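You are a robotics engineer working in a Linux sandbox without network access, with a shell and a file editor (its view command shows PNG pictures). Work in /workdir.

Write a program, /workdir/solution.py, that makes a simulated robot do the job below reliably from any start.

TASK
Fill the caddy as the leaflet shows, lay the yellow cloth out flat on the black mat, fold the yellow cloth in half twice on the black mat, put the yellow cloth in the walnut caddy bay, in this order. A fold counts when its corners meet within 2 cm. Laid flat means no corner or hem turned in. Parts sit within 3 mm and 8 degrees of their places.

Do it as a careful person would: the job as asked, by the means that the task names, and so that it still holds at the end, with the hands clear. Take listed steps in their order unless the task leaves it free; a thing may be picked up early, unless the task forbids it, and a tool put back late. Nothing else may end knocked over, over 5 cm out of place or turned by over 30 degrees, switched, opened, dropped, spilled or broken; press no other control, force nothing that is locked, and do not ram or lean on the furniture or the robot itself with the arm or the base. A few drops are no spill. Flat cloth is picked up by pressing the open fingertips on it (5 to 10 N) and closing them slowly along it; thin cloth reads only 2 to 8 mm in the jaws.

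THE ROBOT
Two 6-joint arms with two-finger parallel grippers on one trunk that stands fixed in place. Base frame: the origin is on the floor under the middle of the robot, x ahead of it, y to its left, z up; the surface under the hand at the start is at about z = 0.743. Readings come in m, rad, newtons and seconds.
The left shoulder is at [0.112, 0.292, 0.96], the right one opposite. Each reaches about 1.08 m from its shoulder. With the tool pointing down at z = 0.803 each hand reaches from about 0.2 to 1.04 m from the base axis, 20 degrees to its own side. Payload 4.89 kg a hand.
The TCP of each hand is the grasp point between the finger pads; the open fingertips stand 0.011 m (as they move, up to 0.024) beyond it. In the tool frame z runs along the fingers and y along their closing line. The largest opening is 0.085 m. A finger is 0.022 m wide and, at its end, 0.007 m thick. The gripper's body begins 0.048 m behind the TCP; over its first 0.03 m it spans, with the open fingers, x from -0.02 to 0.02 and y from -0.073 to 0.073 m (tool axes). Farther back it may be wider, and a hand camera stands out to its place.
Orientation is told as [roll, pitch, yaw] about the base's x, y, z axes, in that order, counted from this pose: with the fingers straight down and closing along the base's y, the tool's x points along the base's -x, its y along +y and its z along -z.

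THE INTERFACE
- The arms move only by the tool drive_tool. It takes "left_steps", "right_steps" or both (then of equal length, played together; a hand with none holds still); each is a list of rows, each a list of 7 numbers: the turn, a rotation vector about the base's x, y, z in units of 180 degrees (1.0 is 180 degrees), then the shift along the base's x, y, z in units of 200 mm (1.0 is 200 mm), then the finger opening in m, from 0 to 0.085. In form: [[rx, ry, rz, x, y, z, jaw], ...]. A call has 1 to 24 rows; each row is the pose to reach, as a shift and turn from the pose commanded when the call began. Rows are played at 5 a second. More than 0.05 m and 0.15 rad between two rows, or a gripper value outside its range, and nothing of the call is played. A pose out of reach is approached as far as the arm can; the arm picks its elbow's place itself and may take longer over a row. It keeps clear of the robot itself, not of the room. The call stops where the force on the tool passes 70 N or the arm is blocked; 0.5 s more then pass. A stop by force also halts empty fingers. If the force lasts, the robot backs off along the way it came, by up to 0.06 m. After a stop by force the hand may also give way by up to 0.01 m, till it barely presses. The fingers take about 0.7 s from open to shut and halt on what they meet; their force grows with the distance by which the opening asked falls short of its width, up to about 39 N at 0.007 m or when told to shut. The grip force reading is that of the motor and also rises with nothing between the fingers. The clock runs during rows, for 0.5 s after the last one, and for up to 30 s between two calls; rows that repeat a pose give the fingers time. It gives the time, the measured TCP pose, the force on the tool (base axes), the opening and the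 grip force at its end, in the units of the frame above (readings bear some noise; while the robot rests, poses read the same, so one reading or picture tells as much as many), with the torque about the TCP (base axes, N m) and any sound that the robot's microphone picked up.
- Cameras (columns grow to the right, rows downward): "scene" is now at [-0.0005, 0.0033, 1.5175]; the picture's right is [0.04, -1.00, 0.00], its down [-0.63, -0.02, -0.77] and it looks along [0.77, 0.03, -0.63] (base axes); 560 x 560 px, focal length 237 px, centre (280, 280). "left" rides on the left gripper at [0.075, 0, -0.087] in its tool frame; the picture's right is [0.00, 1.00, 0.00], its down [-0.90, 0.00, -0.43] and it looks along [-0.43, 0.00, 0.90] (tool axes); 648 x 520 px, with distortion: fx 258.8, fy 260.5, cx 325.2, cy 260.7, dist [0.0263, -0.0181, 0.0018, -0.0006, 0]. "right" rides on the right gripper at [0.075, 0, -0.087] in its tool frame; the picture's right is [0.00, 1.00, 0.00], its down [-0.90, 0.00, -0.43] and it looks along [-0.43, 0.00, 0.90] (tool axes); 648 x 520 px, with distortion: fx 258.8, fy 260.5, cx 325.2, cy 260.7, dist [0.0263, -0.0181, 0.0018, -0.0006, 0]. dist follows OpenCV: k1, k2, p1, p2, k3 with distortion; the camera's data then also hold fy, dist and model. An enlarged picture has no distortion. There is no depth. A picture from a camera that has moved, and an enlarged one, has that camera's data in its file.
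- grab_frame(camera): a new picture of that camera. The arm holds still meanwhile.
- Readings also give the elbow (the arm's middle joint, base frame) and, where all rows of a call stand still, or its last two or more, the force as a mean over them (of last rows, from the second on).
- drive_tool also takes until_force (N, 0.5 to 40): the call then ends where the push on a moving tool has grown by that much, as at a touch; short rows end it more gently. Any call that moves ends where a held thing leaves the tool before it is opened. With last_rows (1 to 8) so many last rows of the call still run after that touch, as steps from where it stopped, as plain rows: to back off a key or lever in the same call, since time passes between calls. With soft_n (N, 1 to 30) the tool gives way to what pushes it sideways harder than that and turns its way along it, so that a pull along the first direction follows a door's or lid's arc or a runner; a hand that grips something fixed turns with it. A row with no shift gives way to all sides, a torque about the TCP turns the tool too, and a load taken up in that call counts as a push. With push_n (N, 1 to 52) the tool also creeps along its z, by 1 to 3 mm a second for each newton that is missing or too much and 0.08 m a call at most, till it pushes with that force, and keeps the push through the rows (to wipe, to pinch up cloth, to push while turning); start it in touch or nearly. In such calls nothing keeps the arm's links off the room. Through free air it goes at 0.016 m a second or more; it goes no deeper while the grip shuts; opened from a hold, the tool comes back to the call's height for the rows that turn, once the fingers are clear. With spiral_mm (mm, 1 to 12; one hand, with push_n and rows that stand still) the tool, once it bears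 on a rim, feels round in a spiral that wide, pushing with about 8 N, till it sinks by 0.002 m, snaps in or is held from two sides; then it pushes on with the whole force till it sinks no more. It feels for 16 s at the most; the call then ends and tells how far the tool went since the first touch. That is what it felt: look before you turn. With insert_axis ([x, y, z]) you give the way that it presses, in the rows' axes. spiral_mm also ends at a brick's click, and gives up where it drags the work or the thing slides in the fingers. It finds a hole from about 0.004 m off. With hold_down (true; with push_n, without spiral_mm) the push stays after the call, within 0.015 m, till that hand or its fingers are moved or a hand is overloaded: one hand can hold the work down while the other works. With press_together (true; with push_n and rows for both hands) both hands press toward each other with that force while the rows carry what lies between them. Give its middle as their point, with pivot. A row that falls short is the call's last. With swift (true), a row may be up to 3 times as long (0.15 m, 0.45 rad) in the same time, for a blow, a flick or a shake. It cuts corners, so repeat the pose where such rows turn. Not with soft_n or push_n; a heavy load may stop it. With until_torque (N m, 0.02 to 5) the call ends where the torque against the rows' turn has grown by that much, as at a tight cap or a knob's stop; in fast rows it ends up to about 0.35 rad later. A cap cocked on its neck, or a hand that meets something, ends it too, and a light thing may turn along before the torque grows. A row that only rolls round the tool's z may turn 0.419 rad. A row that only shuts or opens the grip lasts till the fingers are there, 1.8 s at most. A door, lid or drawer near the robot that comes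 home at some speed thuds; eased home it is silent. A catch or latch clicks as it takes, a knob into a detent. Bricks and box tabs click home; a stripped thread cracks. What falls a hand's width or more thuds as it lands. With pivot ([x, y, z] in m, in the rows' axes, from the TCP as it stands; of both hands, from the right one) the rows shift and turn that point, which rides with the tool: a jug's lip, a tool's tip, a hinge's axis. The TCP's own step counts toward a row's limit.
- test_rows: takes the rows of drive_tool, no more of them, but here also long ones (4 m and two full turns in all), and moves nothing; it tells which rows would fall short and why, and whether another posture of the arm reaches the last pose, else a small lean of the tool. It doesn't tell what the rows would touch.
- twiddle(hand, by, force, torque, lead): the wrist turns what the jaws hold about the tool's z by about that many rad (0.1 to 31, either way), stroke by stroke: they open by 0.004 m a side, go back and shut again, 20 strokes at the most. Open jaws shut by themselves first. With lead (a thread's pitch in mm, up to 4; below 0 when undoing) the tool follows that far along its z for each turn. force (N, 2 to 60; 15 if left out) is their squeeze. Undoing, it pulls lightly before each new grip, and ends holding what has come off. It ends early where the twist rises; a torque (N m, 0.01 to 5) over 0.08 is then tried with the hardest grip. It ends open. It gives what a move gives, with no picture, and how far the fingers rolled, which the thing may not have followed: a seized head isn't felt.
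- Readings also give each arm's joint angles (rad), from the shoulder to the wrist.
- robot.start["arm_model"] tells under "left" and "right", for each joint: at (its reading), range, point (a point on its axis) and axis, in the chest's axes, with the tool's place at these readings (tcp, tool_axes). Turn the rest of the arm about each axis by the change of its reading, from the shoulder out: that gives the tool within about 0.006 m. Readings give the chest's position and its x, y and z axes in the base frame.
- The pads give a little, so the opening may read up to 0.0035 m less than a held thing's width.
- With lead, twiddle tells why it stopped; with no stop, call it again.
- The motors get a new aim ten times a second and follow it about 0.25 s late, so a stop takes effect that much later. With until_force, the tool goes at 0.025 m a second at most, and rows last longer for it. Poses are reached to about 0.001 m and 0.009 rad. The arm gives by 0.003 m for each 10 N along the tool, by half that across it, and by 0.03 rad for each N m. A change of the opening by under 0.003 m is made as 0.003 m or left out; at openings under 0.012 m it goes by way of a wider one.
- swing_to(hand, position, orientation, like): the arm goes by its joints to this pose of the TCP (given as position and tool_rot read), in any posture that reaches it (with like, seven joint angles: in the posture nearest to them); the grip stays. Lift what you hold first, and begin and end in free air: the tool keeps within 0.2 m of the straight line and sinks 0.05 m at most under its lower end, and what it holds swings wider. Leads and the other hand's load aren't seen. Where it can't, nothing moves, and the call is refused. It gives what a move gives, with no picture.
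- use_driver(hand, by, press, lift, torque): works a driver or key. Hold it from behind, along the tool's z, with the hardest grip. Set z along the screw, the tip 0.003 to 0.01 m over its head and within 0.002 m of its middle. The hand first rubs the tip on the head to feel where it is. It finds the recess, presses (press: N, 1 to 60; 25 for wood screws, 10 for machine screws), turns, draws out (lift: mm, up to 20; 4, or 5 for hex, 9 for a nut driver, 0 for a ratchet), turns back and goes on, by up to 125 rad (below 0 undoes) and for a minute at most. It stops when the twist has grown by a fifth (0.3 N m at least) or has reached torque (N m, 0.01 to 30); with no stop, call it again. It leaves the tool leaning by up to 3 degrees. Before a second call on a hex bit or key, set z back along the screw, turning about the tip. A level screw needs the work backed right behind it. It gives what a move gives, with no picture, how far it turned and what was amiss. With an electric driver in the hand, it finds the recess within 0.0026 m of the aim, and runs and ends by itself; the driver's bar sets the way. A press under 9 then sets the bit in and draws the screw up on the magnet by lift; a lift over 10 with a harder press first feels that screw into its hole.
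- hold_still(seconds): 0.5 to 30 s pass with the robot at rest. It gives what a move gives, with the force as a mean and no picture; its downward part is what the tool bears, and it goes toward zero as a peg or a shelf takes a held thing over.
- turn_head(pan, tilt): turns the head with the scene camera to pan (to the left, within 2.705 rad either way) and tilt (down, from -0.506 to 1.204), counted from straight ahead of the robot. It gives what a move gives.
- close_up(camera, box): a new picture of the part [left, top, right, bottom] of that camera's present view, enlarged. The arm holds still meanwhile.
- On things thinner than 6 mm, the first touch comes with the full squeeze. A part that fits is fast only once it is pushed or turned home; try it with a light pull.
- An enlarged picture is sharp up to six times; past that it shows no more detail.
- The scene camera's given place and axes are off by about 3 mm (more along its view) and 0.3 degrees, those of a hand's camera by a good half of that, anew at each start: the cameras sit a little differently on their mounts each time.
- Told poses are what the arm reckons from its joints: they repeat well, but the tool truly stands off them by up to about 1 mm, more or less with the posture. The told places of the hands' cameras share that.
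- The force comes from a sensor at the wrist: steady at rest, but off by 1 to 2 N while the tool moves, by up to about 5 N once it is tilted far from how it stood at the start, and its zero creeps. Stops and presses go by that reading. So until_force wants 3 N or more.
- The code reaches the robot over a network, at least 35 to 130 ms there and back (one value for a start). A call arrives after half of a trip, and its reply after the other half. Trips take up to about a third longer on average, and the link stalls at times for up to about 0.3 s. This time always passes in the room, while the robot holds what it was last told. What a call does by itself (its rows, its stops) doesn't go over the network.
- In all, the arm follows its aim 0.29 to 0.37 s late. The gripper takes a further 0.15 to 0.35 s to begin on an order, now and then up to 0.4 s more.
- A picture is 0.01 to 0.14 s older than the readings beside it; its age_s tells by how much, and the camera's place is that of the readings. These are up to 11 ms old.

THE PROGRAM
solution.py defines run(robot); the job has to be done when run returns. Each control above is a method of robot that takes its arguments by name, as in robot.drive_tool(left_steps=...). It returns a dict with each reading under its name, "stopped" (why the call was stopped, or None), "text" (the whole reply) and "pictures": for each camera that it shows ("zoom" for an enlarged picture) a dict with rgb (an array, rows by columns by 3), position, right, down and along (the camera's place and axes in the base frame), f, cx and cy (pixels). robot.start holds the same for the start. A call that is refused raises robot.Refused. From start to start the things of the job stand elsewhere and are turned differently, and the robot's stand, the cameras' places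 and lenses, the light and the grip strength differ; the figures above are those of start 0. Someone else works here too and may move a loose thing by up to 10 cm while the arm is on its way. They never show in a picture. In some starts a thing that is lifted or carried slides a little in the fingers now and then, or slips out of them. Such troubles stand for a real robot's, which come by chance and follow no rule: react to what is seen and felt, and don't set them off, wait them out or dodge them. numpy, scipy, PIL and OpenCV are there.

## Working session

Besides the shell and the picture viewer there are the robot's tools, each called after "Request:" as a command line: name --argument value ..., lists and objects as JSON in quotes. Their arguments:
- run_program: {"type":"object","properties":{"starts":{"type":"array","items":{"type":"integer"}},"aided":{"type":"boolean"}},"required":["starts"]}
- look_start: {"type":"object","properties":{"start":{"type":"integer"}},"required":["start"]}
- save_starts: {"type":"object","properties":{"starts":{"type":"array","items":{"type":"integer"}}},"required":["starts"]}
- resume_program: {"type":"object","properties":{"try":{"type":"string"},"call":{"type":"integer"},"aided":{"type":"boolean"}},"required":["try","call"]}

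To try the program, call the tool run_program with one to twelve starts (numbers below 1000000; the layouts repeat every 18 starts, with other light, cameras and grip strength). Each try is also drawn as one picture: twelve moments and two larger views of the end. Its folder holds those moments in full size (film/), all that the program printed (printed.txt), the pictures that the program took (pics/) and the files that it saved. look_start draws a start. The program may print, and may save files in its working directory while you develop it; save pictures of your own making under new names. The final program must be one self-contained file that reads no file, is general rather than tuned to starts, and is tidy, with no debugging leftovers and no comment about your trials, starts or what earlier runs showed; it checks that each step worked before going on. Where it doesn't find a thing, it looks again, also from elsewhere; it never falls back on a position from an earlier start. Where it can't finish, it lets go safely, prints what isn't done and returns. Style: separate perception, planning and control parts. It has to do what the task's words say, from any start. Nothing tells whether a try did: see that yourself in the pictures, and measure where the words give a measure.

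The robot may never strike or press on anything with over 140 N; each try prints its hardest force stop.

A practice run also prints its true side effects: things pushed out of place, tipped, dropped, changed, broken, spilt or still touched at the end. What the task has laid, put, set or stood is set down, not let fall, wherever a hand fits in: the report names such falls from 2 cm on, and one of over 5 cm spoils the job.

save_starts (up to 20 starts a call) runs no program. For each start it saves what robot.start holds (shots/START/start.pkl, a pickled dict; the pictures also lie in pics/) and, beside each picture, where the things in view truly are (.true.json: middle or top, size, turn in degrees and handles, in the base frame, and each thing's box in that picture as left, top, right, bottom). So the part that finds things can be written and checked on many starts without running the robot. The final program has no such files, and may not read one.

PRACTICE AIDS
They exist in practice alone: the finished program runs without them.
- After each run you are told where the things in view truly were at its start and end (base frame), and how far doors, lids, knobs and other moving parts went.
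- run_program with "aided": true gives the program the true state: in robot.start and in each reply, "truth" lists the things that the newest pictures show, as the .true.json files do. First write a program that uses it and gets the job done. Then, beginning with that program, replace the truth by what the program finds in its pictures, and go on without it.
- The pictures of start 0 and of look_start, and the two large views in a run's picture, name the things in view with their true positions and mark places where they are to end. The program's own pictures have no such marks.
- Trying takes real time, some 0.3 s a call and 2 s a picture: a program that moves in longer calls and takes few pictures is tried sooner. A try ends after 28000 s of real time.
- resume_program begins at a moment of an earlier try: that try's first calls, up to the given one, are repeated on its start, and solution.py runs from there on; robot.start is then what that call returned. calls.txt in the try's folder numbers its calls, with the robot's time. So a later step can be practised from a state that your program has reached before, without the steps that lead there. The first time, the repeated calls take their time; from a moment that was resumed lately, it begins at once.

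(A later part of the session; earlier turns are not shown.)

```bash
cd /workdir; cat src/a_geometry.py src/b4_cloth.py
```

```text
import copy
import functools
import itertools
from dataclasses import dataclass, field, replace

import cv2
import numpy as np
from scipy import ndimage, optimize, spatial
from scipy.spatial.transform import Rotation

# =============================================================================
# Geometry: frames, cameras and the arms' reach
# =============================================================================

LEFT, RIGHT = "left", "right"
HANDS = (LEFT, RIGHT)
OUTWARD = {LEFT: 1.0, RIGHT: -1.0}
UP = np.array([0.0, 0.0, 1.0])
FINGERS_DOWN = np.diag([-1.0, 1.0, -1.0])
MAX_JAW = 0.085


def unit(v):
    v = np.asarray(v, float)
    return v / max(np.linalg.norm(v), 1e-12)


def dist(a, b):
    return float(np.linalg.norm(np.asarray(a, float) - np.asarray(b, float)))


def heading(angle):
    return np.array([np.cos(angle), np.sin(angle)])


def bearing(v):
    return float(np.arctan2(v[1], v[0]))


def across(v):
    """The plane vector v turned left by a right angle."""
    return np.array([-v[1], v[0]])


def wrap(angle, period=2 * np.pi):
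    return (angle + period / 2) % period - period / 2


def at_height(xy, z):
    return np.array([xy[0], xy[1], z], float)


def turn(rotvec):
    return cv2.Rodrigues(np.array(rotvec, float))[0]


def turn_z(angle):
    c, s = np.cos(angle), np.sin(angle)
    return np.array([[c, -s, 0.0], [s, c, 0.0], [0.0, 0.0, 1.0]])


def turn_between(a, b):
    """The shortest rotation that takes direction a to direction b."""
    axis = np.cross(a, b)
    return turn(unit(axis) * np.arctan2(np.linalg.norm(axis), np.dot(a, b)))


def tool_axes(yaw=0.0, lean=(0.0, 0.0)):
    """Tool axes: fingers down and turned by yaw, then pointed toward the plane vector lean by its length (rad)."""
    return turn([lean[1], -lean[0], 0.0]) @ turn_z(yaw) @ FINGERS_DOWN


def yaw_and_lean(axes):
    lean = unit(axes[:2, 2]) * np.arctan2(np.hypot(*axes[:2, 2]), -axes[2, 2])
    upright = turn([-lean[1], lean[0], 0.0]) @ axes @ FINGERS_DOWN
    return bearing(upright[:, 0]), lean


@dataclass
class Pose:
    """A place and three axes (columns) in the base frame."""
    p: np.ndarray
    axes: np.ndarray

    def __matmul__(self, other):
        return Pose(self.p + self.axes @ other.p, self.axes @ other.axes)

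    def inverse(self):
        return Pose(-self.axes.T @ self.p, self.axes.T)

    def shifted(self, shift):
        return Pose(self.p + shift, self.axes)

    def raised(self, height):
        return self.shifted(height * UP)

    def at_z(self, z):
        return Pose(at_height(self.p, z), self.axes)

    def to_base(self, points):
        return np.asarray(points) @ self.axes.T + self.p

    def to_local(self, points):
        return (np.asarray(points) - self.p) @ self.axes


def fingertip_reach(jaw):
    """How far the fingertips stand beyond the TCP at this opening."""
    return 0.024 - 0.057 + np.sqrt(0.057 ** 2 - (jaw / 2 - 0.006) ** 2)


class View:
    """A picture together with its camera."""

    def __init__(self, picture, camera):
        self.camera = camera
        self.gain = np.ones(3)
        self.hidden = None
        self.rgb = np.ascontiguousarray(picture["rgb"])
        axes = np.column_stack([picture[name] for name in ("right", "down", "along")])
        u, _, vt = np.linalg.svd(axes)
        self.pose = Pose(np.array(picture["position"], float), u @ vt)
        self.focal = np.array([picture["f"], picture.get("fy", picture["f"])], float)
        self.centre = np.array([picture["cx"], picture["cy"]], float) - 0.5
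        self.lens = np.array(picture.get("dist", np.zeros(5)), float)
        self.size = np.array(self.rgb.shape[1::-1])

    def _distort(self, xy):
        if not self.lens.any():
            return xy
        k1, k2, p1, p2, k3 = self.lens
        x, y = xy[..., 0], xy[..., 1]
        r2 = x * x + y * y
        capped = np.minimum(r2, 3.2)
        radial = 1 + capped * (k1 + capped * (k2 + capped * k3))
        return np.stack([x * radial + 2 * p1 * x * y + p2 * (capped + 2 * x * x),
                         y * radial + p1 * (capped + 2 * y * y) + 2 * p2 * x * y], -1)

    def project(self, points):
        local = self.pose.to_local(points)
        return self._distort(local[..., :2] / np.maximum(local[..., 2:], 1e-3)) * self.focal + self.centre

    def rays(self, pixels):
        target = (np.asarray(pixels, float) - self.centre) / self.focal
        xy = target
        for _ in range(6 if self.lens.any() else 0):
            xy = xy + target - self._distort(xy)
        return np.concatenate([xy, np.ones_like(xy[..., :1])], -1) @ self.pose.axes.T

    def on_plane(self, pixels, z):
        rays = self.rays(pixels)
        return self.pose.p + rays * (z - self.pose.p[2]) / np.minimum(rays[..., 2:], -1e-6)

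    def corrected(self, errors):
        """The same picture, with its camera moved by the mounting error given for it."""
        view = copy.copy(self)
        if self.camera in errors:
            view.pose = self.pose @ errors[self.camera]
        return view

    def hiding(self, mask):
        """The same view, with these pixels hidden too."""
        view = copy.copy(self)
        view.hidden = mask if self.hidden is None else self.hidden | mask
        return view

    def shades(self):
        return np.log(self.rgb.astype(np.float32) + 25)

    def shows(self, pixels, margin=0):
        """Which pixels lie inside the picture and are not hidden."""
        inside = np.all((pixels >= margin) & (pixels <= self.size - 1 - margin), -1)
        return inside if self.hidden is None else inside & (sample(self.hidden, pixels) == 0)


def sample(image, pixels):
    """Bilinear samples of an image at (column, row) places; zero outside it."""
    pixels = np.asarray(pixels, np.float32)
    flat = pixels.reshape(-1, 2)
    padded = np.concatenate([flat, np.zeros((1024 - len(flat) % 1024, 2), np.float32)]).reshape(-1, 1024, 2)
    values = cv2.remap(image, padded, None, cv2.INTER_LINEAR)
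    return values.reshape(-1, *image.shape[2:])[:len(flat)].reshape(*pixels.shape[:-1], *image.shape[2:])


class Grid:
    """A level map of the table: rows run along x, columns along y."""

    def __init__(self, low, high, step):
        self.low, self.step = np.array(low[:2], float), step
        self.shape = tuple(int(n) for n in np.ceil((np.array(high[:2]) - self.low) / step))

    @classmethod
    def around(cls, centre, half, step):
        return cls(np.asarray(centre[:2]) - half, np.asarray(centre[:2]) + half, step)

    def points(self, z):
        rows, columns = np.indices(self.shape)
        return np.stack([self.low[0] + rows * self.step, self.low[1] + columns * self.step, np.full(self.shape, z)], -1)

    def to_xy(self, pixels):
        return np.asarray(pixels, float)[..., ::-1] * self.step + self.low

    def to_pixels(self, xy):
        return ((np.asarray(xy, float)[..., :2] - self.low) / self.step)[..., ::-1]

    def rectify(self, view, image, z):
        return sample(image, view.project(self.points(z)))


class ArmModel:
    """Closed-form reach of one arm, with the lengths taken from the robot's own arm model."""

    def __init__(self, model, chest):
        points = np.array(model["point"]) + chest
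        tcp = np.array(model["tcp"]) + chest
        normal = unit(model["axis"][1])

        def in_plane(v):
            return float(np.linalg.norm(v - normal * (v @ normal)))

        self.base = points[0]
        self.upper, self.fore = in_plane(points[3] - points[1]), in_plane(points[4] - points[3])
        self.offset = float((tcp - self.base) @ normal)
        tool_z = np.array(model["tool_axes"])[2]
        self.hand = float((tcp - points[5]) @ tool_z)
        self.wrist = in_plane(tcp - self.hand * tool_z - points[5])
        self.roll_limit = model["range"][6][1] - 0.05

    def azimuth(self, point):
        reach = point[:2] - self.base[:2]
        return bearing(reach) - np.arcsin(np.clip(self.offset / np.linalg.norm(reach), -1, 1))

    def posture(self, pose):
        """The reach to spare (negative where the pose can't be taken) and the wrist's two joint centres."""
        centre = pose.p - self.hand * pose.axes[:, 2]
        azimuth = self.azimuth(centre)
        radial, normal = at_height(heading(azimuth), 0), at_height(heading(azimuth + np.pi / 2), 0)
        link = np.cross(pose.axes[:, 2], normal)
        if np.linalg.norm(link) < 0.3:
            return -1.0, centre, centre
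        link = unit(link)
        first = centre - self.wrist * link
        span = np.hypot((first - self.base) @ radial, first[2] - self.base[2])
        roll = np.arccos(np.clip(-pose.axes[:, 0] @ link, -1, 1))
        spare = min(self.upper + self.fore - 0.003 - span, span - 0.16)
        return (spare if roll < self.roll_limit else -1.0), centre, first - self.offset * normal

    def capsules(self, pose, jaw):
        """The forearm, the wrist and the hand as rows of two end points and a radius."""
        _, centre, first = self.posture(pose)
        normal = at_height(heading(self.azimuth(centre) + np.pi / 2), 0) * np.sign(self.offset)
        second = first + abs(self.offset) * normal
        span = max(dist(first, self.base), 1e-3)
        along = (span ** 2 + self.upper ** 2 - self.fore ** 2) / (2 * span)
        line = unit(first - self.base)
        elbow = self.base + line * along + unit(UP - line * line[2]) * np.sqrt(max(self.upper ** 2 - along ** 2, 0.0))
        link = unit(centre - second)
        arm = [(elbow, elbow + 0.15 * normal, 0.062), (elbow, first, 0.043), (first - 0.015 * normal, second, 0.044),
               (second - 0.015 * link, centre, 0.044)]
        tip, half = fingertip_reach(jaw), jaw / 2 + 0.004
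        hand = [((0, 0, -self.hand - 0.02), (0, 0, -0.1), 0.044), ((0.083, 0, -0.1), (0.04, 0, -0.13), 0.031),
                ((-0.045, 0, -0.1), (-0.045, 0, -0.145), 0.02), ((0, -0.04 - half / 3, -0.07), (0, 0.04 + half / 3, -0.07), 0.025),
                ((0, half, tip - 0.008), (0, half + 0.008, -0.06), 0.014), ((0, -half, tip - 0.008), (0, -half - 0.008, -0.06), 0.014)]
        return np.array([[*a, *b, r] for a, b, r in arm] + [[*pose.to_base(a), *pose.to_base(b), r] for a, b, r in hand])

    def spare(self, pose):
        return self.posture(pose)[0]

    def reaches(self, *poses):
        return all(self.spare(pose) > 0 for pose in poses)

    def leaning(self, point, yaw, lean=(0.0, 0.0), spare=0.01):
        """The pose at this point, leaning away from the shoulder no more than the reach asks."""
        outward = heading(self.azimuth(point))
        poses = [Pose(np.array(point, float), tool_axes(yaw, lean + outward * extra)) for extra in np.arange(0, 1.45, 0.05)]
        return next((pose for pose in poses if self.spare(pose) > spare), max(poses, key=self.spare))

    def angles(self, pose):
        """Yaw and lean of a pose, with the yaw counted the way round that the wrist can go."""
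        yaw, lean = yaw_and_lean(pose.axes)
        ahead = self.azimuth(pose.p)
        return np.array([ahead + wrap(yaw - ahead), *lean])

    def between(self, start, goal, count):
        """So many even steps from one pose to another."""
        first, last = self.angles(start), self.angles(goal)
        shares = np.arange(1, count + 1) / count
        return [Pose(start.p + share * (goal.p - start.p), tool_axes(yaw, lean))
                for share, (yaw, *lean) in zip(shares, first + shares[:, None] * (last - first))]


def capsule_gap(first, second):
    """The least gap between two sets of capsules."""
    a, b = first[:, None, 0:3], second[None, :, 0:3]
    u, v = first[:, None, 3:6] - a, second[None, :, 3:6] - b
    uu, uv, vv, uw, vw = (np.sum(p * q, -1) for p, q in ((u, u), (u, v), (v, v), (u, a - b), (v, a - b)))
    s = np.clip((uv * vw - vv * uw) / np.maximum(uu * vv - uv ** 2, 1e-12), 0, 1)
    t = np.clip((uv * s + vw) / np.maximum(vv, 1e-12), 0, 1)
    s = np.clip((uv * t - uw) / np.maximum(uu, 1e-12), 0, 1)
    gaps = np.linalg.norm(a + s[..., None] * u - b - t[..., None] * v, axis=-1)
    return float(np.min(gaps - first[:, None, 6] - second[None, :, 6]))


def slab(x, stations):
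    """Corners of a convex piece that spans +-x, from (z, y from, y to) stations."""
    return np.array([[sx * x, y, z] for z, *ys in stations for y in ys for sx in (-1, 1)])


def finger_pieces(jaw):
    """The fingers, their links and the palm as convex pieces in the tool frame."""
    tip, half = fingertip_reach(jaw), jaw / 2
    finger = [slab(0.011, [(tip, half, half + 0.007), (tip - 0.02, half, half + 0.009)]),
              slab(0.011, [(tip - 0.02, half, half + 0.009), (tip - 0.038, half, half + 0.014)]),
              slab(0.0195, [(tip - 0.039, half + 0.002, half + 0.015), (tip - 0.055, half - 0.004, half + 0.031),
                            (-0.078, 0.006, 0.060 + 0.3 * half), (-0.095, 0.006, 0.045)])]
    palm = [slab(0.02, [(-0.048, -0.02, 0.02), (-0.09, -0.045, 0.045)])]
    return finger + [piece * (1, -1, 1) for piece in finger] + palm


def hand_pieces(jaw):
    """The whole hand with its camera as convex pieces in the tool frame."""
    ring = np.array([[*heading(a) * 0.043, z] for a in np.arange(8) * np.pi / 4 for z in (-0.072, -0.2)])
    camera = slab(0.021, [(-0.08, -0.018, 0.018), (-0.125, -0.018, 0.018)]) + (0.083, 0, 0)
    plug = slab(0.012, [(-0.095, -0.018, 0.018), (-0.15, -0.018, 0.018)]) - (0.05, 0, 0)
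    return finger_pieces(jaw) + [ring, camera, plug]


# =============================================================================
# Perception: the cloth
# =============================================================================

def cloth_mask(view):
    """Where a picture shows the yellow cloth."""
    red, blue, _ = colours(view)
    mask = ((blue < -0.42) & (red > 0.03) & (red < 0.1 - 0.28 * blue) & (red < 0.33)).astype(np.uint8)
    return cv2.morphologyEx(mask, cv2.MORPH_CLOSE, np.ones((5, 5), np.uint8))


def weave(view):
    """The cloth's fine mottle at even contrast, the part of the picture where it counts, and the cloth's mask."""
    mask = cloth_mask(view) * (1 if view.hidden is None else 1 - view.hidden)
    inner = cv2.erode(mask, np.ones((5, 5), np.uint8)).astype(np.float32)

    def blur(image, sigma):
        return cv2.GaussianBlur(image * inner, (0, 0), sigma) / (cv2.GaussianBlur(inner, (0, 0), sigma) + 1e-4)

    light = view.shades[..., :2].mean(2)
    mottle = blur(light, 0.7) - blur(light, 2.5)
    return np.dstack([inner * mottle / np.sqrt(blur(mottle ** 2, 3.0) + 1e-5), inner, mask.astype(np.float32)])


def largest_patch(mask):
    count, labels, stats, _ = cv2.connectedComponentsWithStats(mask.astype(np.uint8))
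    return labels == (1 + np.argmax(stats[1:, cv2.CC_STAT_AREA]) if count > 1 else -1)


def disc(radius):
    return cv2.getStructuringElement(cv2.MORPH_ELLIPSE, (2 * radius + 1,) * 2)


class Relief:
    """The cloth from above, matched between two pictures: where it lies, and how high above the ground."""

    def __init__(self, views, bench, centre, half):
        self.views, self.grid = views, Grid.around(centre, half, 0.0015)
        feet = self.grid.points(0.0)
        self.ground = ground_z(bench, feet[..., :2])
        levels = TABLE_Z + np.concatenate([np.arange(-0.001, 0.02, 0.001), np.arange(0.02, 0.075, 0.0018)])
        weaves = [weave(view) for view in views]
        scores = np.array([self._match(weaves, z) for z in levels])
        sure = scores.max(0) > 0.45
        self.mask = largest_patch(ndimage.binary_fill_holes(cv2.morphologyEx(
            cv2.morphologyEx(sure.astype(np.uint8), cv2.MORPH_OPEN, disc(1)), cv2.MORPH_CLOSE, disc(4))))
        nearest = ndimage.distance_transform_edt(~sure, return_distances=False, return_indices=True)
        top = ndimage.median_filter(levels[scores.argmax(0)][tuple(nearest)], 5)
        self.height = np.where(self.mask, top - self.ground, 0.0).astype(np.float32)
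        self.doubtful = self.mask & ~sure
        self.seen = np.all([view.shows(view.project(self.grid.points(MAT_Z)), 3) for view in views], axis=0)
        contours, _ = cv2.findContours(self.mask.astype(np.uint8), cv2.RETR_EXTERNAL, cv2.CHAIN_APPROX_NONE)
        self.outline = even_loop(self.grid.to_xy(contours[0][:, 0]), 0.002) if contours else np.zeros((0, 2))

    def _match(self, weaves, z):
        coarse = Grid(self.grid.low, self.grid.low + self.grid.step * (np.array(self.grid.shape) + 8), self.grid.step * 8)
        cells = np.float32(np.indices(self.grid.shape)[::-1].transpose(1, 2, 0) / 8)
        first, second = (sample(image, cv2.remap(np.float32(view.project(coarse.points(z))), cells, None, cv2.INTER_LINEAR))
                         for view, image in zip(self.views, weaves))
        both = first[..., 1] * second[..., 1]
        sums = cv2.GaussianBlur(np.dstack([first[..., 0] * second[..., 0], first[..., 0] ** 2 * both, second[..., 0] ** 2 * both]),
                                (0, 0), 3.0)
        likeness = sums[..., 0] / np.sqrt(sums[..., 1] * sums[..., 2] + 0.001)
        return np.where(np.minimum(first[..., 2], second[..., 2]) > 0.5, likeness, -1.0).astype(np.float32)

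    @property
    def area(self):
        return float(self.mask.sum()) * self.grid.step ** 2

    @property
    def middle(self):
        return self.grid.to_xy(ndimage.center_of_mass(self.mask)[::-1])

    def at(self, image, xy):
        return sample(image.astype(np.float32), self.grid.to_pixels(xy))

    def heights(self, xy):
        """The cloth's heights at those of these places that it covers."""
        inside = self.at(self.mask, xy) > 0.99
        return self.at(self.height, xy)[inside] if inside.any() else np.zeros(1)


def even_loop(points, step):
    """A closed line, smoothed and marked at even steps, running counterclockwise."""
    points = ndimage.gaussian_filter1d(points, 1.2, axis=0, mode="wrap")
    points = points if cv2.contourArea(np.float32(points), oriented=True) > 0 else points[::-1]
    loop = np.vstack([points, points[:1]])
    marks = np.concatenate([[0.0], np.cumsum(np.linalg.norm(np.diff(loop, axis=0), axis=1))])
    return np.column_stack([np.interp(np.arange(0, marks[-1], step), marks, column) for column in loop.T])


@dataclass
class Corner:
    """A point that sticks out of the cloth's outline, its two edges, and how unlike a free flat corner it is."""
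    tip: np.ndarray
    edges: np.ndarray
    angle: float
    height: float
    flaw: float

    @property
    def inward(self):
        return unit(self.edges.sum(0))


def find_corners(relief):
    """The corners of the cloth's outline, the cleanest first."""
    outline, reach = relief.outline, 22
    if len(outline) < 4 * reach:
        return []
    sharpness = sum(np.sum((np.roll(outline, k, 0) + np.roll(outline, -k, 0) - 2 * outline) * inward_normals(outline), 1) / k
                    for k in (5, 10, 18))
    corners = []
    for index in np.flatnonzero((sharpness == ndimage.maximum_filter1d(sharpness, 21, mode="wrap")) & (sharpness > 0.003)):
        tip = outline[index]
        sides = [outline[(index + way * np.arange(3, reach)) % len(outline)] for way in (1, -1)]
        edges = np.array([unit(side[-6:].mean(0) - side[:3].mean(0)) for side in sides])
        crooked = max(np.abs((side - side.mean(0)) @ across(edge)).max() for side, edge in zip(sides, edges))
        angle = (bearing(edges[1]) - bearing(edges[0])) % (2 * np.pi)
        steps = np.arange(0.003, 0.045, 0.003)
        wedge = tip + np.array([a * edges[0] + b * edges[1] for a in steps for b in steps if a + b < 0.055])
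        if angle > 2.6 or relief.at(relief.seen, tip + np.array([heading(a) * 0.012 for a in range(6)])).min() < 0.5:
            continue
        heights = relief.heights(wedge)
        height = float(np.percentile(heights, 80))
        blunt = max(np.abs((tip - side.mean(0)) @ across(edge)) for side, edge in zip(sides, edges))
        flaw = abs(angle - np.pi / 2) / 0.4 + crooked / 0.004 + blunt / 0.006 + max(0.0, height - 0.003) / 0.006
        corners.append(Corner(tip, edges, float(angle), height, float(flaw)))
    return sorted(corners, key=lambda corner: corner.flaw)


def inward_normals(outline):
    tangents = np.roll(outline, -4, 0) - np.roll(outline, 4, 0)
    return tangents[:, ::-1] * (-1, 1) / np.maximum(np.linalg.norm(tangents, axis=1, keepdims=True), 1e-9)
```

```bash
cd /workdir; cat src/b9z_plan_cloth.py src/f_cloth.py src/c_control.py
```

```text
# =============================================================================
# Planning: pinching and carrying the cloth
# =============================================================================

PINCH_JAW = 0.042
FINGER_WIDTH, FINGER_THICKNESS = 0.022, 0.007


@dataclass
class Pinch:
    """Where to pinch the cloth up: the jaws close along closing, and the corner's diagonal runs along inward."""
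    spot: np.ndarray
    closing: np.ndarray
    inward: np.ndarray
    ground: float
    top: float
    flaw: float
    jaw: float = PINCH_JAW


def footprints(spot, closing, jaw, margin):
    """Points under each of the two fingertips."""
    offsets = [[side * depth * closing + width * across(closing)
                for depth in (jaw / 2, jaw / 2 + FINGER_THICKNESS + margin)
                for width in (-FINGER_WIDTH / 2 - margin, 0.0, FINGER_WIDTH / 2 + margin)] for side in (-1, 1)]
    return np.asarray(spot)[..., None, None, :] + np.array(offsets)


def pinches_at(corner, relief, jaw=PINCH_JAW):
    """Pinches across either edge of a corner or along its diagonal, as near its tip as both fingertips are on cloth."""
    spots = Grid.around(corner.tip, 0.06, 0.0015).points(0.0)[..., :2].reshape(-1, 2)
    pinches = []
    for closing, penalty in ((across(corner.edges[0]), 0.0), (-across(corner.edges[1]), 0.0), (corner.inward, 1.0)):
        covered = relief.at(relief.mask, footprints(spots, closing, jaw, 0.0015)).min((1, 2)) > 0.5
        if covered.any():
            depth = np.where(covered, np.linalg.norm(spots - corner.tip - closing * jaw / 2, axis=1), np.inf)
            spot = spots[np.argmin(depth)]
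            under = footprints(spot, closing, jaw, 0.0)
            heights, grounds = relief.at(relief.height, under), relief.at(relief.ground, under)
            flaw = penalty + depth.min() / 0.02 + heights.mean(1).max() / 0.015 + np.ptp(grounds) / 0.002
            pinches.append(Pinch(spot, closing, corner.inward, grounds.max(), heights.max(), corner.flaw + flaw, jaw))
    return pinches


def fingertip_pose(arm, spot, z, yaw, jaw):
    """The pose with both fingertips down at a spot, leaning about the closing line as far as the reach asks."""
    side = heading(yaw) * np.sign(heading(yaw) @ heading(arm.azimuth(at_height(spot, z))))
    for lean in np.arange(0.0, 0.65, 0.05):
        axes = tool_axes(yaw, side * lean)
        pose = Pose(at_height(spot, z + FINGER_WIDTH / 2 * np.sin(lean)) - axes[:, 2] * fingertip_reach(jaw), axes)
        if arm.spare(pose) > 0.004 and arm.spare(pose.raised(0.04)) > 0.002:
            return pose
    return None


@dataclass
class Hold:
    """A hand's hold on the cloth: its pose at the pinch, and its yaw less the bearing of the corner's diagonal."""
    hand: str
    pinch: Pinch
    pose: Pose
    twist: float
    cost: float


def holds_for(hand, arm, pinches, obstacles):
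    """The ways in which a hand can make these pinches, the best first."""
    found = []
    for pinch, side in itertools.product(pinches, (-1, 1)):
        yaw = bearing(pinch.closing) + side * np.pi / 2
        pose = fingertip_pose(arm, pinch.spot, pinch.ground, yaw, pinch.jaw)
        if pose is not None and room(arm, hand_body(pinch.jaw), pose, obstacles) > 0.004:
            twist = yaw - bearing(pinch.inward)
            camera_inward = max(0.0, OUTWARD[hand] * np.sin(twist - OUTWARD[hand] * np.pi / 2))
            found.append(Hold(hand, pinch, pose, twist, pinch.flaw + 3 * strain(arm, pose) + 0.5 * camera_inward))
    return sorted(found, key=lambda hold: hold.cost)


def trailing(hand, way, spread=np.pi / 4):
    """The bearing of a held corner's diagonal while the cloth is laid toward way (+1: ahead, -1: back) by both hands."""
    return bearing([-way * np.cos(spread), -OUTWARD[hand] * np.sin(spread)])


def pair_poses(arms, centre, line, span, z, yaws):
    """Both hands a span apart with their fingertips at height z; line is the bearing from the right to the left one."""
    poses = {}
    for hand in HANDS:
        tips = at_height(np.asarray(centre[:2]) + heading(line) * OUTWARD[hand] * span / 2, z)
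        poses[hand] = over_fingertips(arms[hand], tips, yaws[hand])
    return poses


def over_fingertips(arm, tips, yaw, lean=(0.0, 0.0)):
    """The pose with the shut fingertips at this point, leaning away from the shoulder no more than the reach asks."""
    outward = heading(arm.azimuth(tips))
    frames = (tool_axes(yaw, lean + outward * extra) for extra in np.arange(0.0, 1.2, 0.04))
    poses = [Pose(tips - axes[:, 2] * fingertip_reach(0.0), axes) for axes in frames]
    return next((pose for pose in poses if arm.spare(pose) > 0.006), max(poses, key=arm.spare))


def fingertips(pose):
    return pose.to_base([0.0, 0.0, fingertip_reach(0.0)])


def raising_path(arms, poses, centre, z):
    """Brings two hands from these poses up and side by side, without pulling the cloth between them."""
    left, right = (fingertips(poses[hand])[:2] for hand in HANDS)
    line, span = bearing(left - right), dist(left, right)
    yaws = {hand: arms[hand].angles(poses[hand])[0] for hand in HANDS}
    swing = wrap(np.pi / 2 - line)
    return [pair_poses(arms, (left + right) / 2 * (1 - share) + centre[:2] * share, line + swing * share, span - 0.003,
                       MAT_Z + 0.06 + (z - MAT_Z - 0.06) * height, {hand: yaws[hand] + swing * share for hand in HANDS})
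            for share, height in ((0.0, 0.0), (0.15, 0.35), (0.4, 0.65), (0.7, 0.9), (1.0, 1.0))]


def path_is_clear(arms, path, obstacles):
    """Whether both hands can follow a path of pose pairs, clear of the things and each other, and without unwinding."""
    for before, poses in zip(path[:1] + path, path):
        if capsule_gap(*(arms[hand].capsules(poses[hand], 0.0) for hand in HANDS)) < ARM_GAP + 0.004:
            return False
        for hand, arm in arms.items():
            unwinds = abs(arm.angles(poses[hand])[0] - arm.angles(before[hand])[0]) > np.pi
            if unwinds or room(arm, hand_body(0.0), poses[hand], obstacles) < 0.004:
                return False
    return True


def plan_pair(arms, options, mat, obstacles):
    """The best two holds for laying the cloth, among {hand: [Hold]}, and the way in which to lay it; or None."""
    plans = []
    for left, right, way in itertools.product(options[LEFT], options[RIGHT], (-1, 1)):
        line = fingertips(left.pose)[:2] - fingertips(right.pose)[:2]
        swing = wrap(np.pi / 2 - bearing(line))
        if np.linalg.norm(line) < 0.1 or abs(swing) > 1.9:
            continue
        turns = [wrap(trailing(hold.hand, way) + hold.twist - yaw_and_lean(hold.pose.axes)[0] - swing) for hold in (left, right)]
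        cost = left.cost + right.cost + 0.8 * abs(swing) + 1.2 * np.abs(turns).sum() + 60 * max(0.0, np.linalg.norm(line) - 0.27)
        plans.append((cost, {LEFT: left, RIGHT: right}, way))
    for cost, holds, way in sorted(plans, key=lambda plan: plan[0])[:60]:
        poses = {hand: hold.pose for hand, hold in holds.items()}
        if capsule_gap(*(arms[hand].capsules(poses[hand], PINCH_JAW) for hand in HANDS)) < ARM_GAP + 0.004:
            continue
        turned = pair_poses(arms, mat.p, np.pi / 2, 0.24, HANG_Z, {h: trailing(h, way) + holds[h].twist for h in HANDS})
        if path_is_clear(arms, [poses, *raising_path(arms, poses, mat.p, HANG_Z), turned], obstacles):
            return cost, holds, way
    return None


HANG_Z = MAT_Z + CLOTH_SIDE - 0.01


# =============================================================================
# The job, third stage: laying the cloth out flat
# =============================================================================

def gaze(rig, hand, spot, lean, distance):
    """The pose from which a hand's camera looks past its fingers at a spot on the mat."""
    axes = tool_axes(-OUTWARD[hand] * np.pi / 2, lean)
    eye = at_height(spot, MAT_Z) - distance * axes @ unit([-0.12, 0.0, 1.0])
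    return Pose(eye - axes @ rig.mount[hand].p, axes)


def scan(rig, world, hand, spot, half=0.24, distance=0.46):
    """The relief of the cloth round a spot, from two pictures of a free hand's camera."""
    arm = rig.arm[hand]
    outward = heading(arm.azimuth(at_height(spot, MAT_Z)))
    for extra in np.arange(0.0, 0.9, 0.04):
        poses = [gaze(rig, hand, spot, outward * extra + (side * 0.13, 0.0), distance) for side in (1, -1)]
        if arm.reaches(*poses) and all(rig.gap({hand: (pose, MAX_JAW)}) > 0.03 for pose in poses):
            break
    views = []
    for pose in sorted(poses, key=lambda pose: dist(pose.p, rig.aim[hand].p)):
        rig.move({hand: [risen(rig, hand, TRAVEL_Z), pose]}, jaw=MAX_JAW, speed=0.24, spin=0.72, settle=2)
        views.append(rig.zoom(hand, corners_of(spot[:2], (1.7 * half, 1.7 * half), MAT_Z)))
    return Relief(views, world.bench, spot, half)


def locate_cloth(rig, world):
    """The middle of the cloth as the scene camera sees it."""
    step_aside(rig, *HANDS)
    table = world.bench.mat.to_base(corners_of((0.1, 0.0), (0.7, 1.25), TABLE_Z))
    view = rig.zoom("scene", table)
    patch = largest_patch(cloth_mask(view) & silhouette(view, level_pose(0, 0, 0), [table], grow=15))
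    if patch.sum() < 150:
        raise Unfinished("the cloth was not found")
    return view.on_plane(np.argwhere(patch)[:, ::-1], MAT_Z + 0.01).mean(0)[:2]


def has_cloth(rig, hand):
    return rig.width(hand) > 0.0007


def pinch_up(rig, holds):
    """Presses the open fingertips on the cloth and closes them along it. Returns whether all these hands got it."""
    for hold in holds:
        hand, jaw = hold.hand, hold.pinch.jaw
        over = rig.arm[hand].leaning(at_height(hold.pose.p, TRAVEL_Z - 0.03), *yaw_and_lean(hold.pose.axes), spare=0.003)
        if rig.move({hand: [risen(rig, hand, TRAVEL_Z - 0.03), over, hold.pose.raised(hold.pinch.top + 0.012)]}, jaw=jaw):
            return False
    for hold in holds:
        hand, jaw = hold.hand, hold.pinch.jaw
        rig.move({hand: hold.pose.raised(-0.01)}, speed=0.025, until_force=4)
        rig.play({hand: [(rig.aim[hand], opening) for opening in (jaw, jaw, *np.linspace(jaw, 0, 7)[1:], 0, 0)]}, push_n=7)
        note('pinch', hand=hand, w=rig.width(hand), dz=round((rig.pose(hand).p[2] - hold.pose.p[2]) * 1000, 1), flaw=round(hold.pinch.flaw, 1))
    rig.move({hold.hand: rig.aim[hold.hand].raised(0.03) for hold in holds}, speed=0.1)
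    return all(has_cloth(rig, hold.hand) for hold in holds)


def release(rig, *hands):
    """Lets the cloth go and lifts these hands clear."""
    rig.set_jaws(hands, PINCH_JAW, rows=3)
    rig.move({hand: risen(rig, hand, rig.aim[hand].p[2] + 0.07) for hand in hands}, speed=0.15)


def follow(rig, path, **options):
    return rig.move({hand: [poses[hand] for poses in path] for hand in path[0]}, **options)


def drag_out(rig, world, hold):
    """Lets the cloth hang from one hand and draws it out over the mat, toward that hand's side."""
    hand, mat, arm = hold.hand, world.bench.mat, rig.arm[hold.hand]
    tail, head = (mat.to_base([x, y * OUTWARD[hand], 0.0])[:2] for x, y in ((0.05, -0.15), (-0.1, 0.2)))
    yaw = bearing(tail - head) + hold.twist
    start = over_fingertips(arm, at_height(fingertips(rig.aim[hand]), MAT_Z + 0.3), yaw_and_lean(rig.aim[hand].axes)[0])
    path = [over_fingertips(arm, at_height(tail + share * (head - tail), MAT_Z + z), yaw)
            for share, z in ((0.0, 0.42), (0.05, 0.38), (0.55, 0.19), (1.0, 0.07))]
    step_aside(rig, *(other for other in HANDS if other != hand))
    rig.move({hand: [start, path[0]]}, speed=0.22, settle=2)
    rig.move({hand: path[1:]}, speed=0.16)
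    return tail + 0.3 * (head - tail)


def stretch(rig):
    """Draws the hands apart till the cloth between them is taut. Returns their span."""
    line = unit(rig.aim[LEFT].p - rig.aim[RIGHT].p) * (1, 1, 0)
    room_left = (CLOTH_SIDE * 1.42 - hands_span(rig)) / 2
    rig.move({hand: rig.aim[hand].shifted(line * OUTWARD[hand] * room_left) for hand in HANDS}, speed=0.025, until_force=3.5)
    return hands_span(rig)


def hands_span(rig):
    return dist(*(fingertips(rig.pose(hand)) for hand in HANDS))


def lay(rig, world, holds, way):
    """Lifts the cloth by two holds, stretches it and draws it down over the mat. Returns the span held."""
    mat, arms = world.bench.mat, rig.arm
    follow(rig, raising_path(arms, rig.aim, mat.p, HANG_Z), speed=0.2)
    span = stretch(rig) if all(has_cloth(rig, hand) for hand in HANDS) else hands_span(rig)
    spread = np.pi / 4 if span < CLOTH_SIDE else 1.2
    yaws = {hand: trailing(hand, way, spread) + holds[hand].twist for hand in HANDS}

    def poses(x, z):
        return pair_poses(arms, mat.to_base([way * x, max(0.0, span / 2 - 0.16), 0.0]), np.pi / 2, span, MAT_Z + z, yaws)

    span -= 0.015
    follow(rig, [poses(0.0, HANG_Z - MAT_Z)])
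    if all(has_cloth(rig, hand) for hand in HANDS):
        span = stretch(rig) - 0.004
    note('stretched', span=span, w=[rig.width(h) for h in HANDS], way=way, look=rig)
    follow(rig, [poses(-0.17, 0.29)], speed=0.15, settle=2)
    follow(rig, [poses(x, z) for x, z in ((-0.15, 0.26), (-0.02, 0.13), (0.075, 0.04), (0.1, 0.025), (0.102, 0.01))], speed=0.12)
    return span


def spread_out(rig, world):
    mat, obstacles = world.bench.mat, world.obstacles()
    anchor, spot = None, locate_cloth(rig, world)
    for _ in range(10):
        free = [hand for hand in HANDS if anchor is None or hand != anchor.hand]
        viewer = min(free, key=lambda hand: dist(rig.arm[hand].base[:2], spot))
        step_aside(rig, *(hand for hand in free if hand != viewer))
        relief = scan(rig, world, viewer, spot)
        corners = find_corners(relief)
        if anchor is not None:
            corners = [corner for corner in corners if dist(corner.tip, rig.aim[anchor.hand].p[:2]) > 0.15]
        pinches = [pinch for corner in corners[:5] for pinch in pinches_at(corner, relief)]
        options = {hand: holds_for(hand, rig.arm[hand], pinches, obstacles) for hand in free}
        if anchor is not None:
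            options[anchor.hand] = [replace(anchor, pose=rig.aim[anchor.hand], cost=0.0)]
        good = {hand: [hold for hold in found if hold.pinch.flaw < 5.0 or anchor] for hand, found in options.items()}
        plan = plan_pair(rig.arm, good, mat, obstacles) if anchor is None or anchor.pinch.flaw < 5.0 else None
        chosen = [hold for hand, hold in plan[1].items() if hand in free] if plan else sorted(
            (hold for hand in free for hold in options[hand] if rig.gap({hand: (hold.pose, PINCH_JAW)}) > 0.015), key=lambda h: h.cost)[:1]
        note('relief', relief=relief, corners=corners, pinches=[hold.pinch for hold in chosen], cost=plan and plan[0])
        if anchor is None and relief.area > 0.9 * CLOTH_SIDE ** 2:
            return
        step_aside(rig, *(hand for hand in free if hand not in [hold.hand for hold in chosen]))
        if not chosen or not pinch_up(rig, chosen):
            release(rig, *free)
            continue
        if plan:
            span = lay(rig, world, plan[1], plan[2])
            keep = span > CLOTH_SIDE and min(plan[1].values(), key=lambda hold: hold.pinch.flaw)
            anchor, spot = keep or None, mat.p[:2]
            release(rig, *(hand for hand in HANDS if not keep or hand != keep.hand))
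        else:
            if anchor is not None:
                release(rig, anchor.hand)
            anchor = chosen[0]
            spot = drag_out(rig, world, anchor)


# =============================================================================
# Control: moves, grips and pictures
# =============================================================================

ROW_TIME = 0.2
MAX_ROWS = 24
ARM_GAP = 0.008


class Rig:
    """The robot's controls in terms of absolute poses."""

    def __init__(self, robot):
        self.robot = robot
        self.reading = robot.start
        chest = np.array(self.reading["chest position"])
        self.arm = {hand: ArmModel(robot.start["arm_model"][hand], chest) for hand in HANDS}
        self.aim = {hand: self.pose(hand) for hand in HANDS}
        self.jaw = {hand: min(self.width(hand), MAX_JAW) for hand in HANDS}
        self.lens = {camera: View(picture, camera) for camera, picture in robot.start["pictures"].items()}
        self.mount = {hand: self.pose(hand).inverse() @ self.lens[hand].pose for hand in HANDS}
        self.errors = {}
        self.gains = {camera: grey_gain(self.lens["scene"].rgb) for camera in self.lens}

    def pose(self, hand):
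        axes = Rotation.from_euler("xyz", self.reading[hand + "_tool_rot"]).as_matrix() @ FINGERS_DOWN
        return Pose(np.array(self.reading[hand + "_position"], float), axes)

    def width(self, hand):
        return self.reading[hand + "_width"]

    def force(self, hand):
        return np.array(self.reading[hand + "_wrist_force"], float)

    def rest(self, seconds=0.5):
        self.reading = self.robot.hold_still(seconds=seconds)

    def play(self, rows, **options):
        """Plays {hand: [(pose, jaw), ...]}. Returns why it was stopped, or None."""
        if self.crowding(rows):
            return "the arms would meet"
        for first in range(0, len(next(iter(rows.values()))), MAX_ROWS):
            part = {hand: path[first:first + MAX_ROWS] for hand, path in rows.items()}
            steps = {hand + "_steps": [self._row(hand, *row) for row in path] for hand, path in part.items()}
            self.reading = self.robot.drive_tool(**steps, **options)
            stopped = self.reading["stopped"]
            short = False
            for hand, path in part.items():
                aim, self.jaw[hand] = path[-1]
                miss = dist(aim.p, self.pose(hand).p)
                short |= miss > 0.015 and "push_n" not in options
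                self.aim[hand] = self.pose(hand) if stopped or miss > 0.004 or "push_n" in options else aim
            if stopped or short:
                return stopped or "the arm fell short"
        return None

    def gap(self, row):
        """The gap between the arms with the hands of {hand: (pose, jaw)} there and any other where it is."""
        return capsule_gap(*(self.arm[hand].capsules(*row.get(hand, (self.aim[hand], self.jaw[hand]))) for hand in HANDS))

    def crowding(self, rows):
        """Whether these rows bring the arms too near each other."""
        least = min(ARM_GAP, self.gap({}) - 0.003)
        return any(self.gap(dict(zip(rows, row))) < least for row in zip(*rows.values()))

    def _row(self, hand, pose, jaw):
        origin = self.aim[hand]
        rotvec = Rotation.from_matrix(pose.axes @ origin.axes.T).as_rotvec()
        return [float(x) for x in (*rotvec / np.pi, *(pose.p - origin.p) / 0.2, np.clip(jaw, 0.0, MAX_JAW))]

    def rows_through(self, ways, speed, spin):
        """Rows that lead each hand through its poses; the hands pass their n-th poses together."""
        rows = {hand: [self.aim[hand]] for hand in ways}
        for stage in zip(*ways.values()):
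            legs = [(self.arm[hand], rows[hand][-1], goal) for hand, goal in zip(ways, stage)]
            seconds = max(max(dist(a.p, b.p) / speed, dist(arm.angles(a), arm.angles(b)) / spin) for arm, a, b in legs)
            for hand, (arm, a, b) in zip(ways, legs):
                rows[hand] += arm.between(a, b, max(1, int(np.ceil(seconds / ROW_TIME - 1e-6))))
        return {hand: path[1:] for hand, path in rows.items()}

    def move(self, ways, jaw=None, speed=0.22, spin=0.65, settle=0, **options):
        """Moves {hand: pose or list of poses}. Returns why it was stopped, or None."""
        ways = {hand: way if isinstance(way, list) else [way] for hand, way in ways.items()}
        rows = self.rows_through(ways, speed, spin)
        jaws = {hand: self.jaw[hand] if jaw is None else jaw for hand in ways}
        return self.play({hand: [(pose, jaws[hand]) for pose in path + path[-1:] * settle]
                          for hand, path in rows.items()}, **options)

    def trim(self, hand, pose, tolerance=0.0004):
        """Takes out what is left between the measured pose and this one."""
        for _ in range(3):
            if dist(self.pose(hand).p, pose.p) < tolerance:
                break
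            self.aim[hand] = self.pose(hand)
            self.move({hand: pose}, settle=1)

    def set_jaws(self, hands, jaw, rows=2):
        return self.play({hand: [(self.aim[hand], jaw)] * rows for hand in hands})

    def _view(self, picture, camera):
        view = View(picture, camera).corrected(self.errors)
        view.gain = self.gains[camera]
        if camera in HANDS:
            view.hidden = own_hand_mask(view, self.pose(camera), self.width(camera))
        return view

    def look(self, camera):
        return self._view(self.robot.grab_frame(camera=camera)["pictures"][camera], camera)

    def lens_at(self, camera, tool=None):
        """The camera's whole view as it stands, or as it would with its hand at this pose."""
        lens = copy.copy(self.lens[camera])
        if camera in HANDS:
            lens.pose = (tool or self.pose(camera)) @ self.mount[camera]
        return lens.corrected(self.errors)

    def zoom(self, camera, points, margin=0.0):
        """An enlarged picture that holds these points of the base frame, as far as the camera sees them."""
        lens = self.lens_at(camera)
        pixels = np.clip(lens.project(points).reshape(-1, 2), 0, lens.size)
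        half = np.max((np.ptp(pixels, axis=0) / 2 + margin) / lens.size).clip(1 / 12, 0.45) * lens.size
        centre = np.clip((pixels.min(0) + pixels.max(0)) / 2, half, lens.size - half)
        box = [int(n) for n in (*centre - half, *centre + half)]
        return self._view(self.robot.close_up(camera=camera, box=box)["pictures"]["zoom"], camera)

    def turn_head(self, pan, tilt):
        self.reading = self.robot.turn_head(pan=pan, tilt=tilt)
        self.lens["scene"] = View(self.robot.grab_frame(camera="scene")["pictures"]["scene"], "scene")
```

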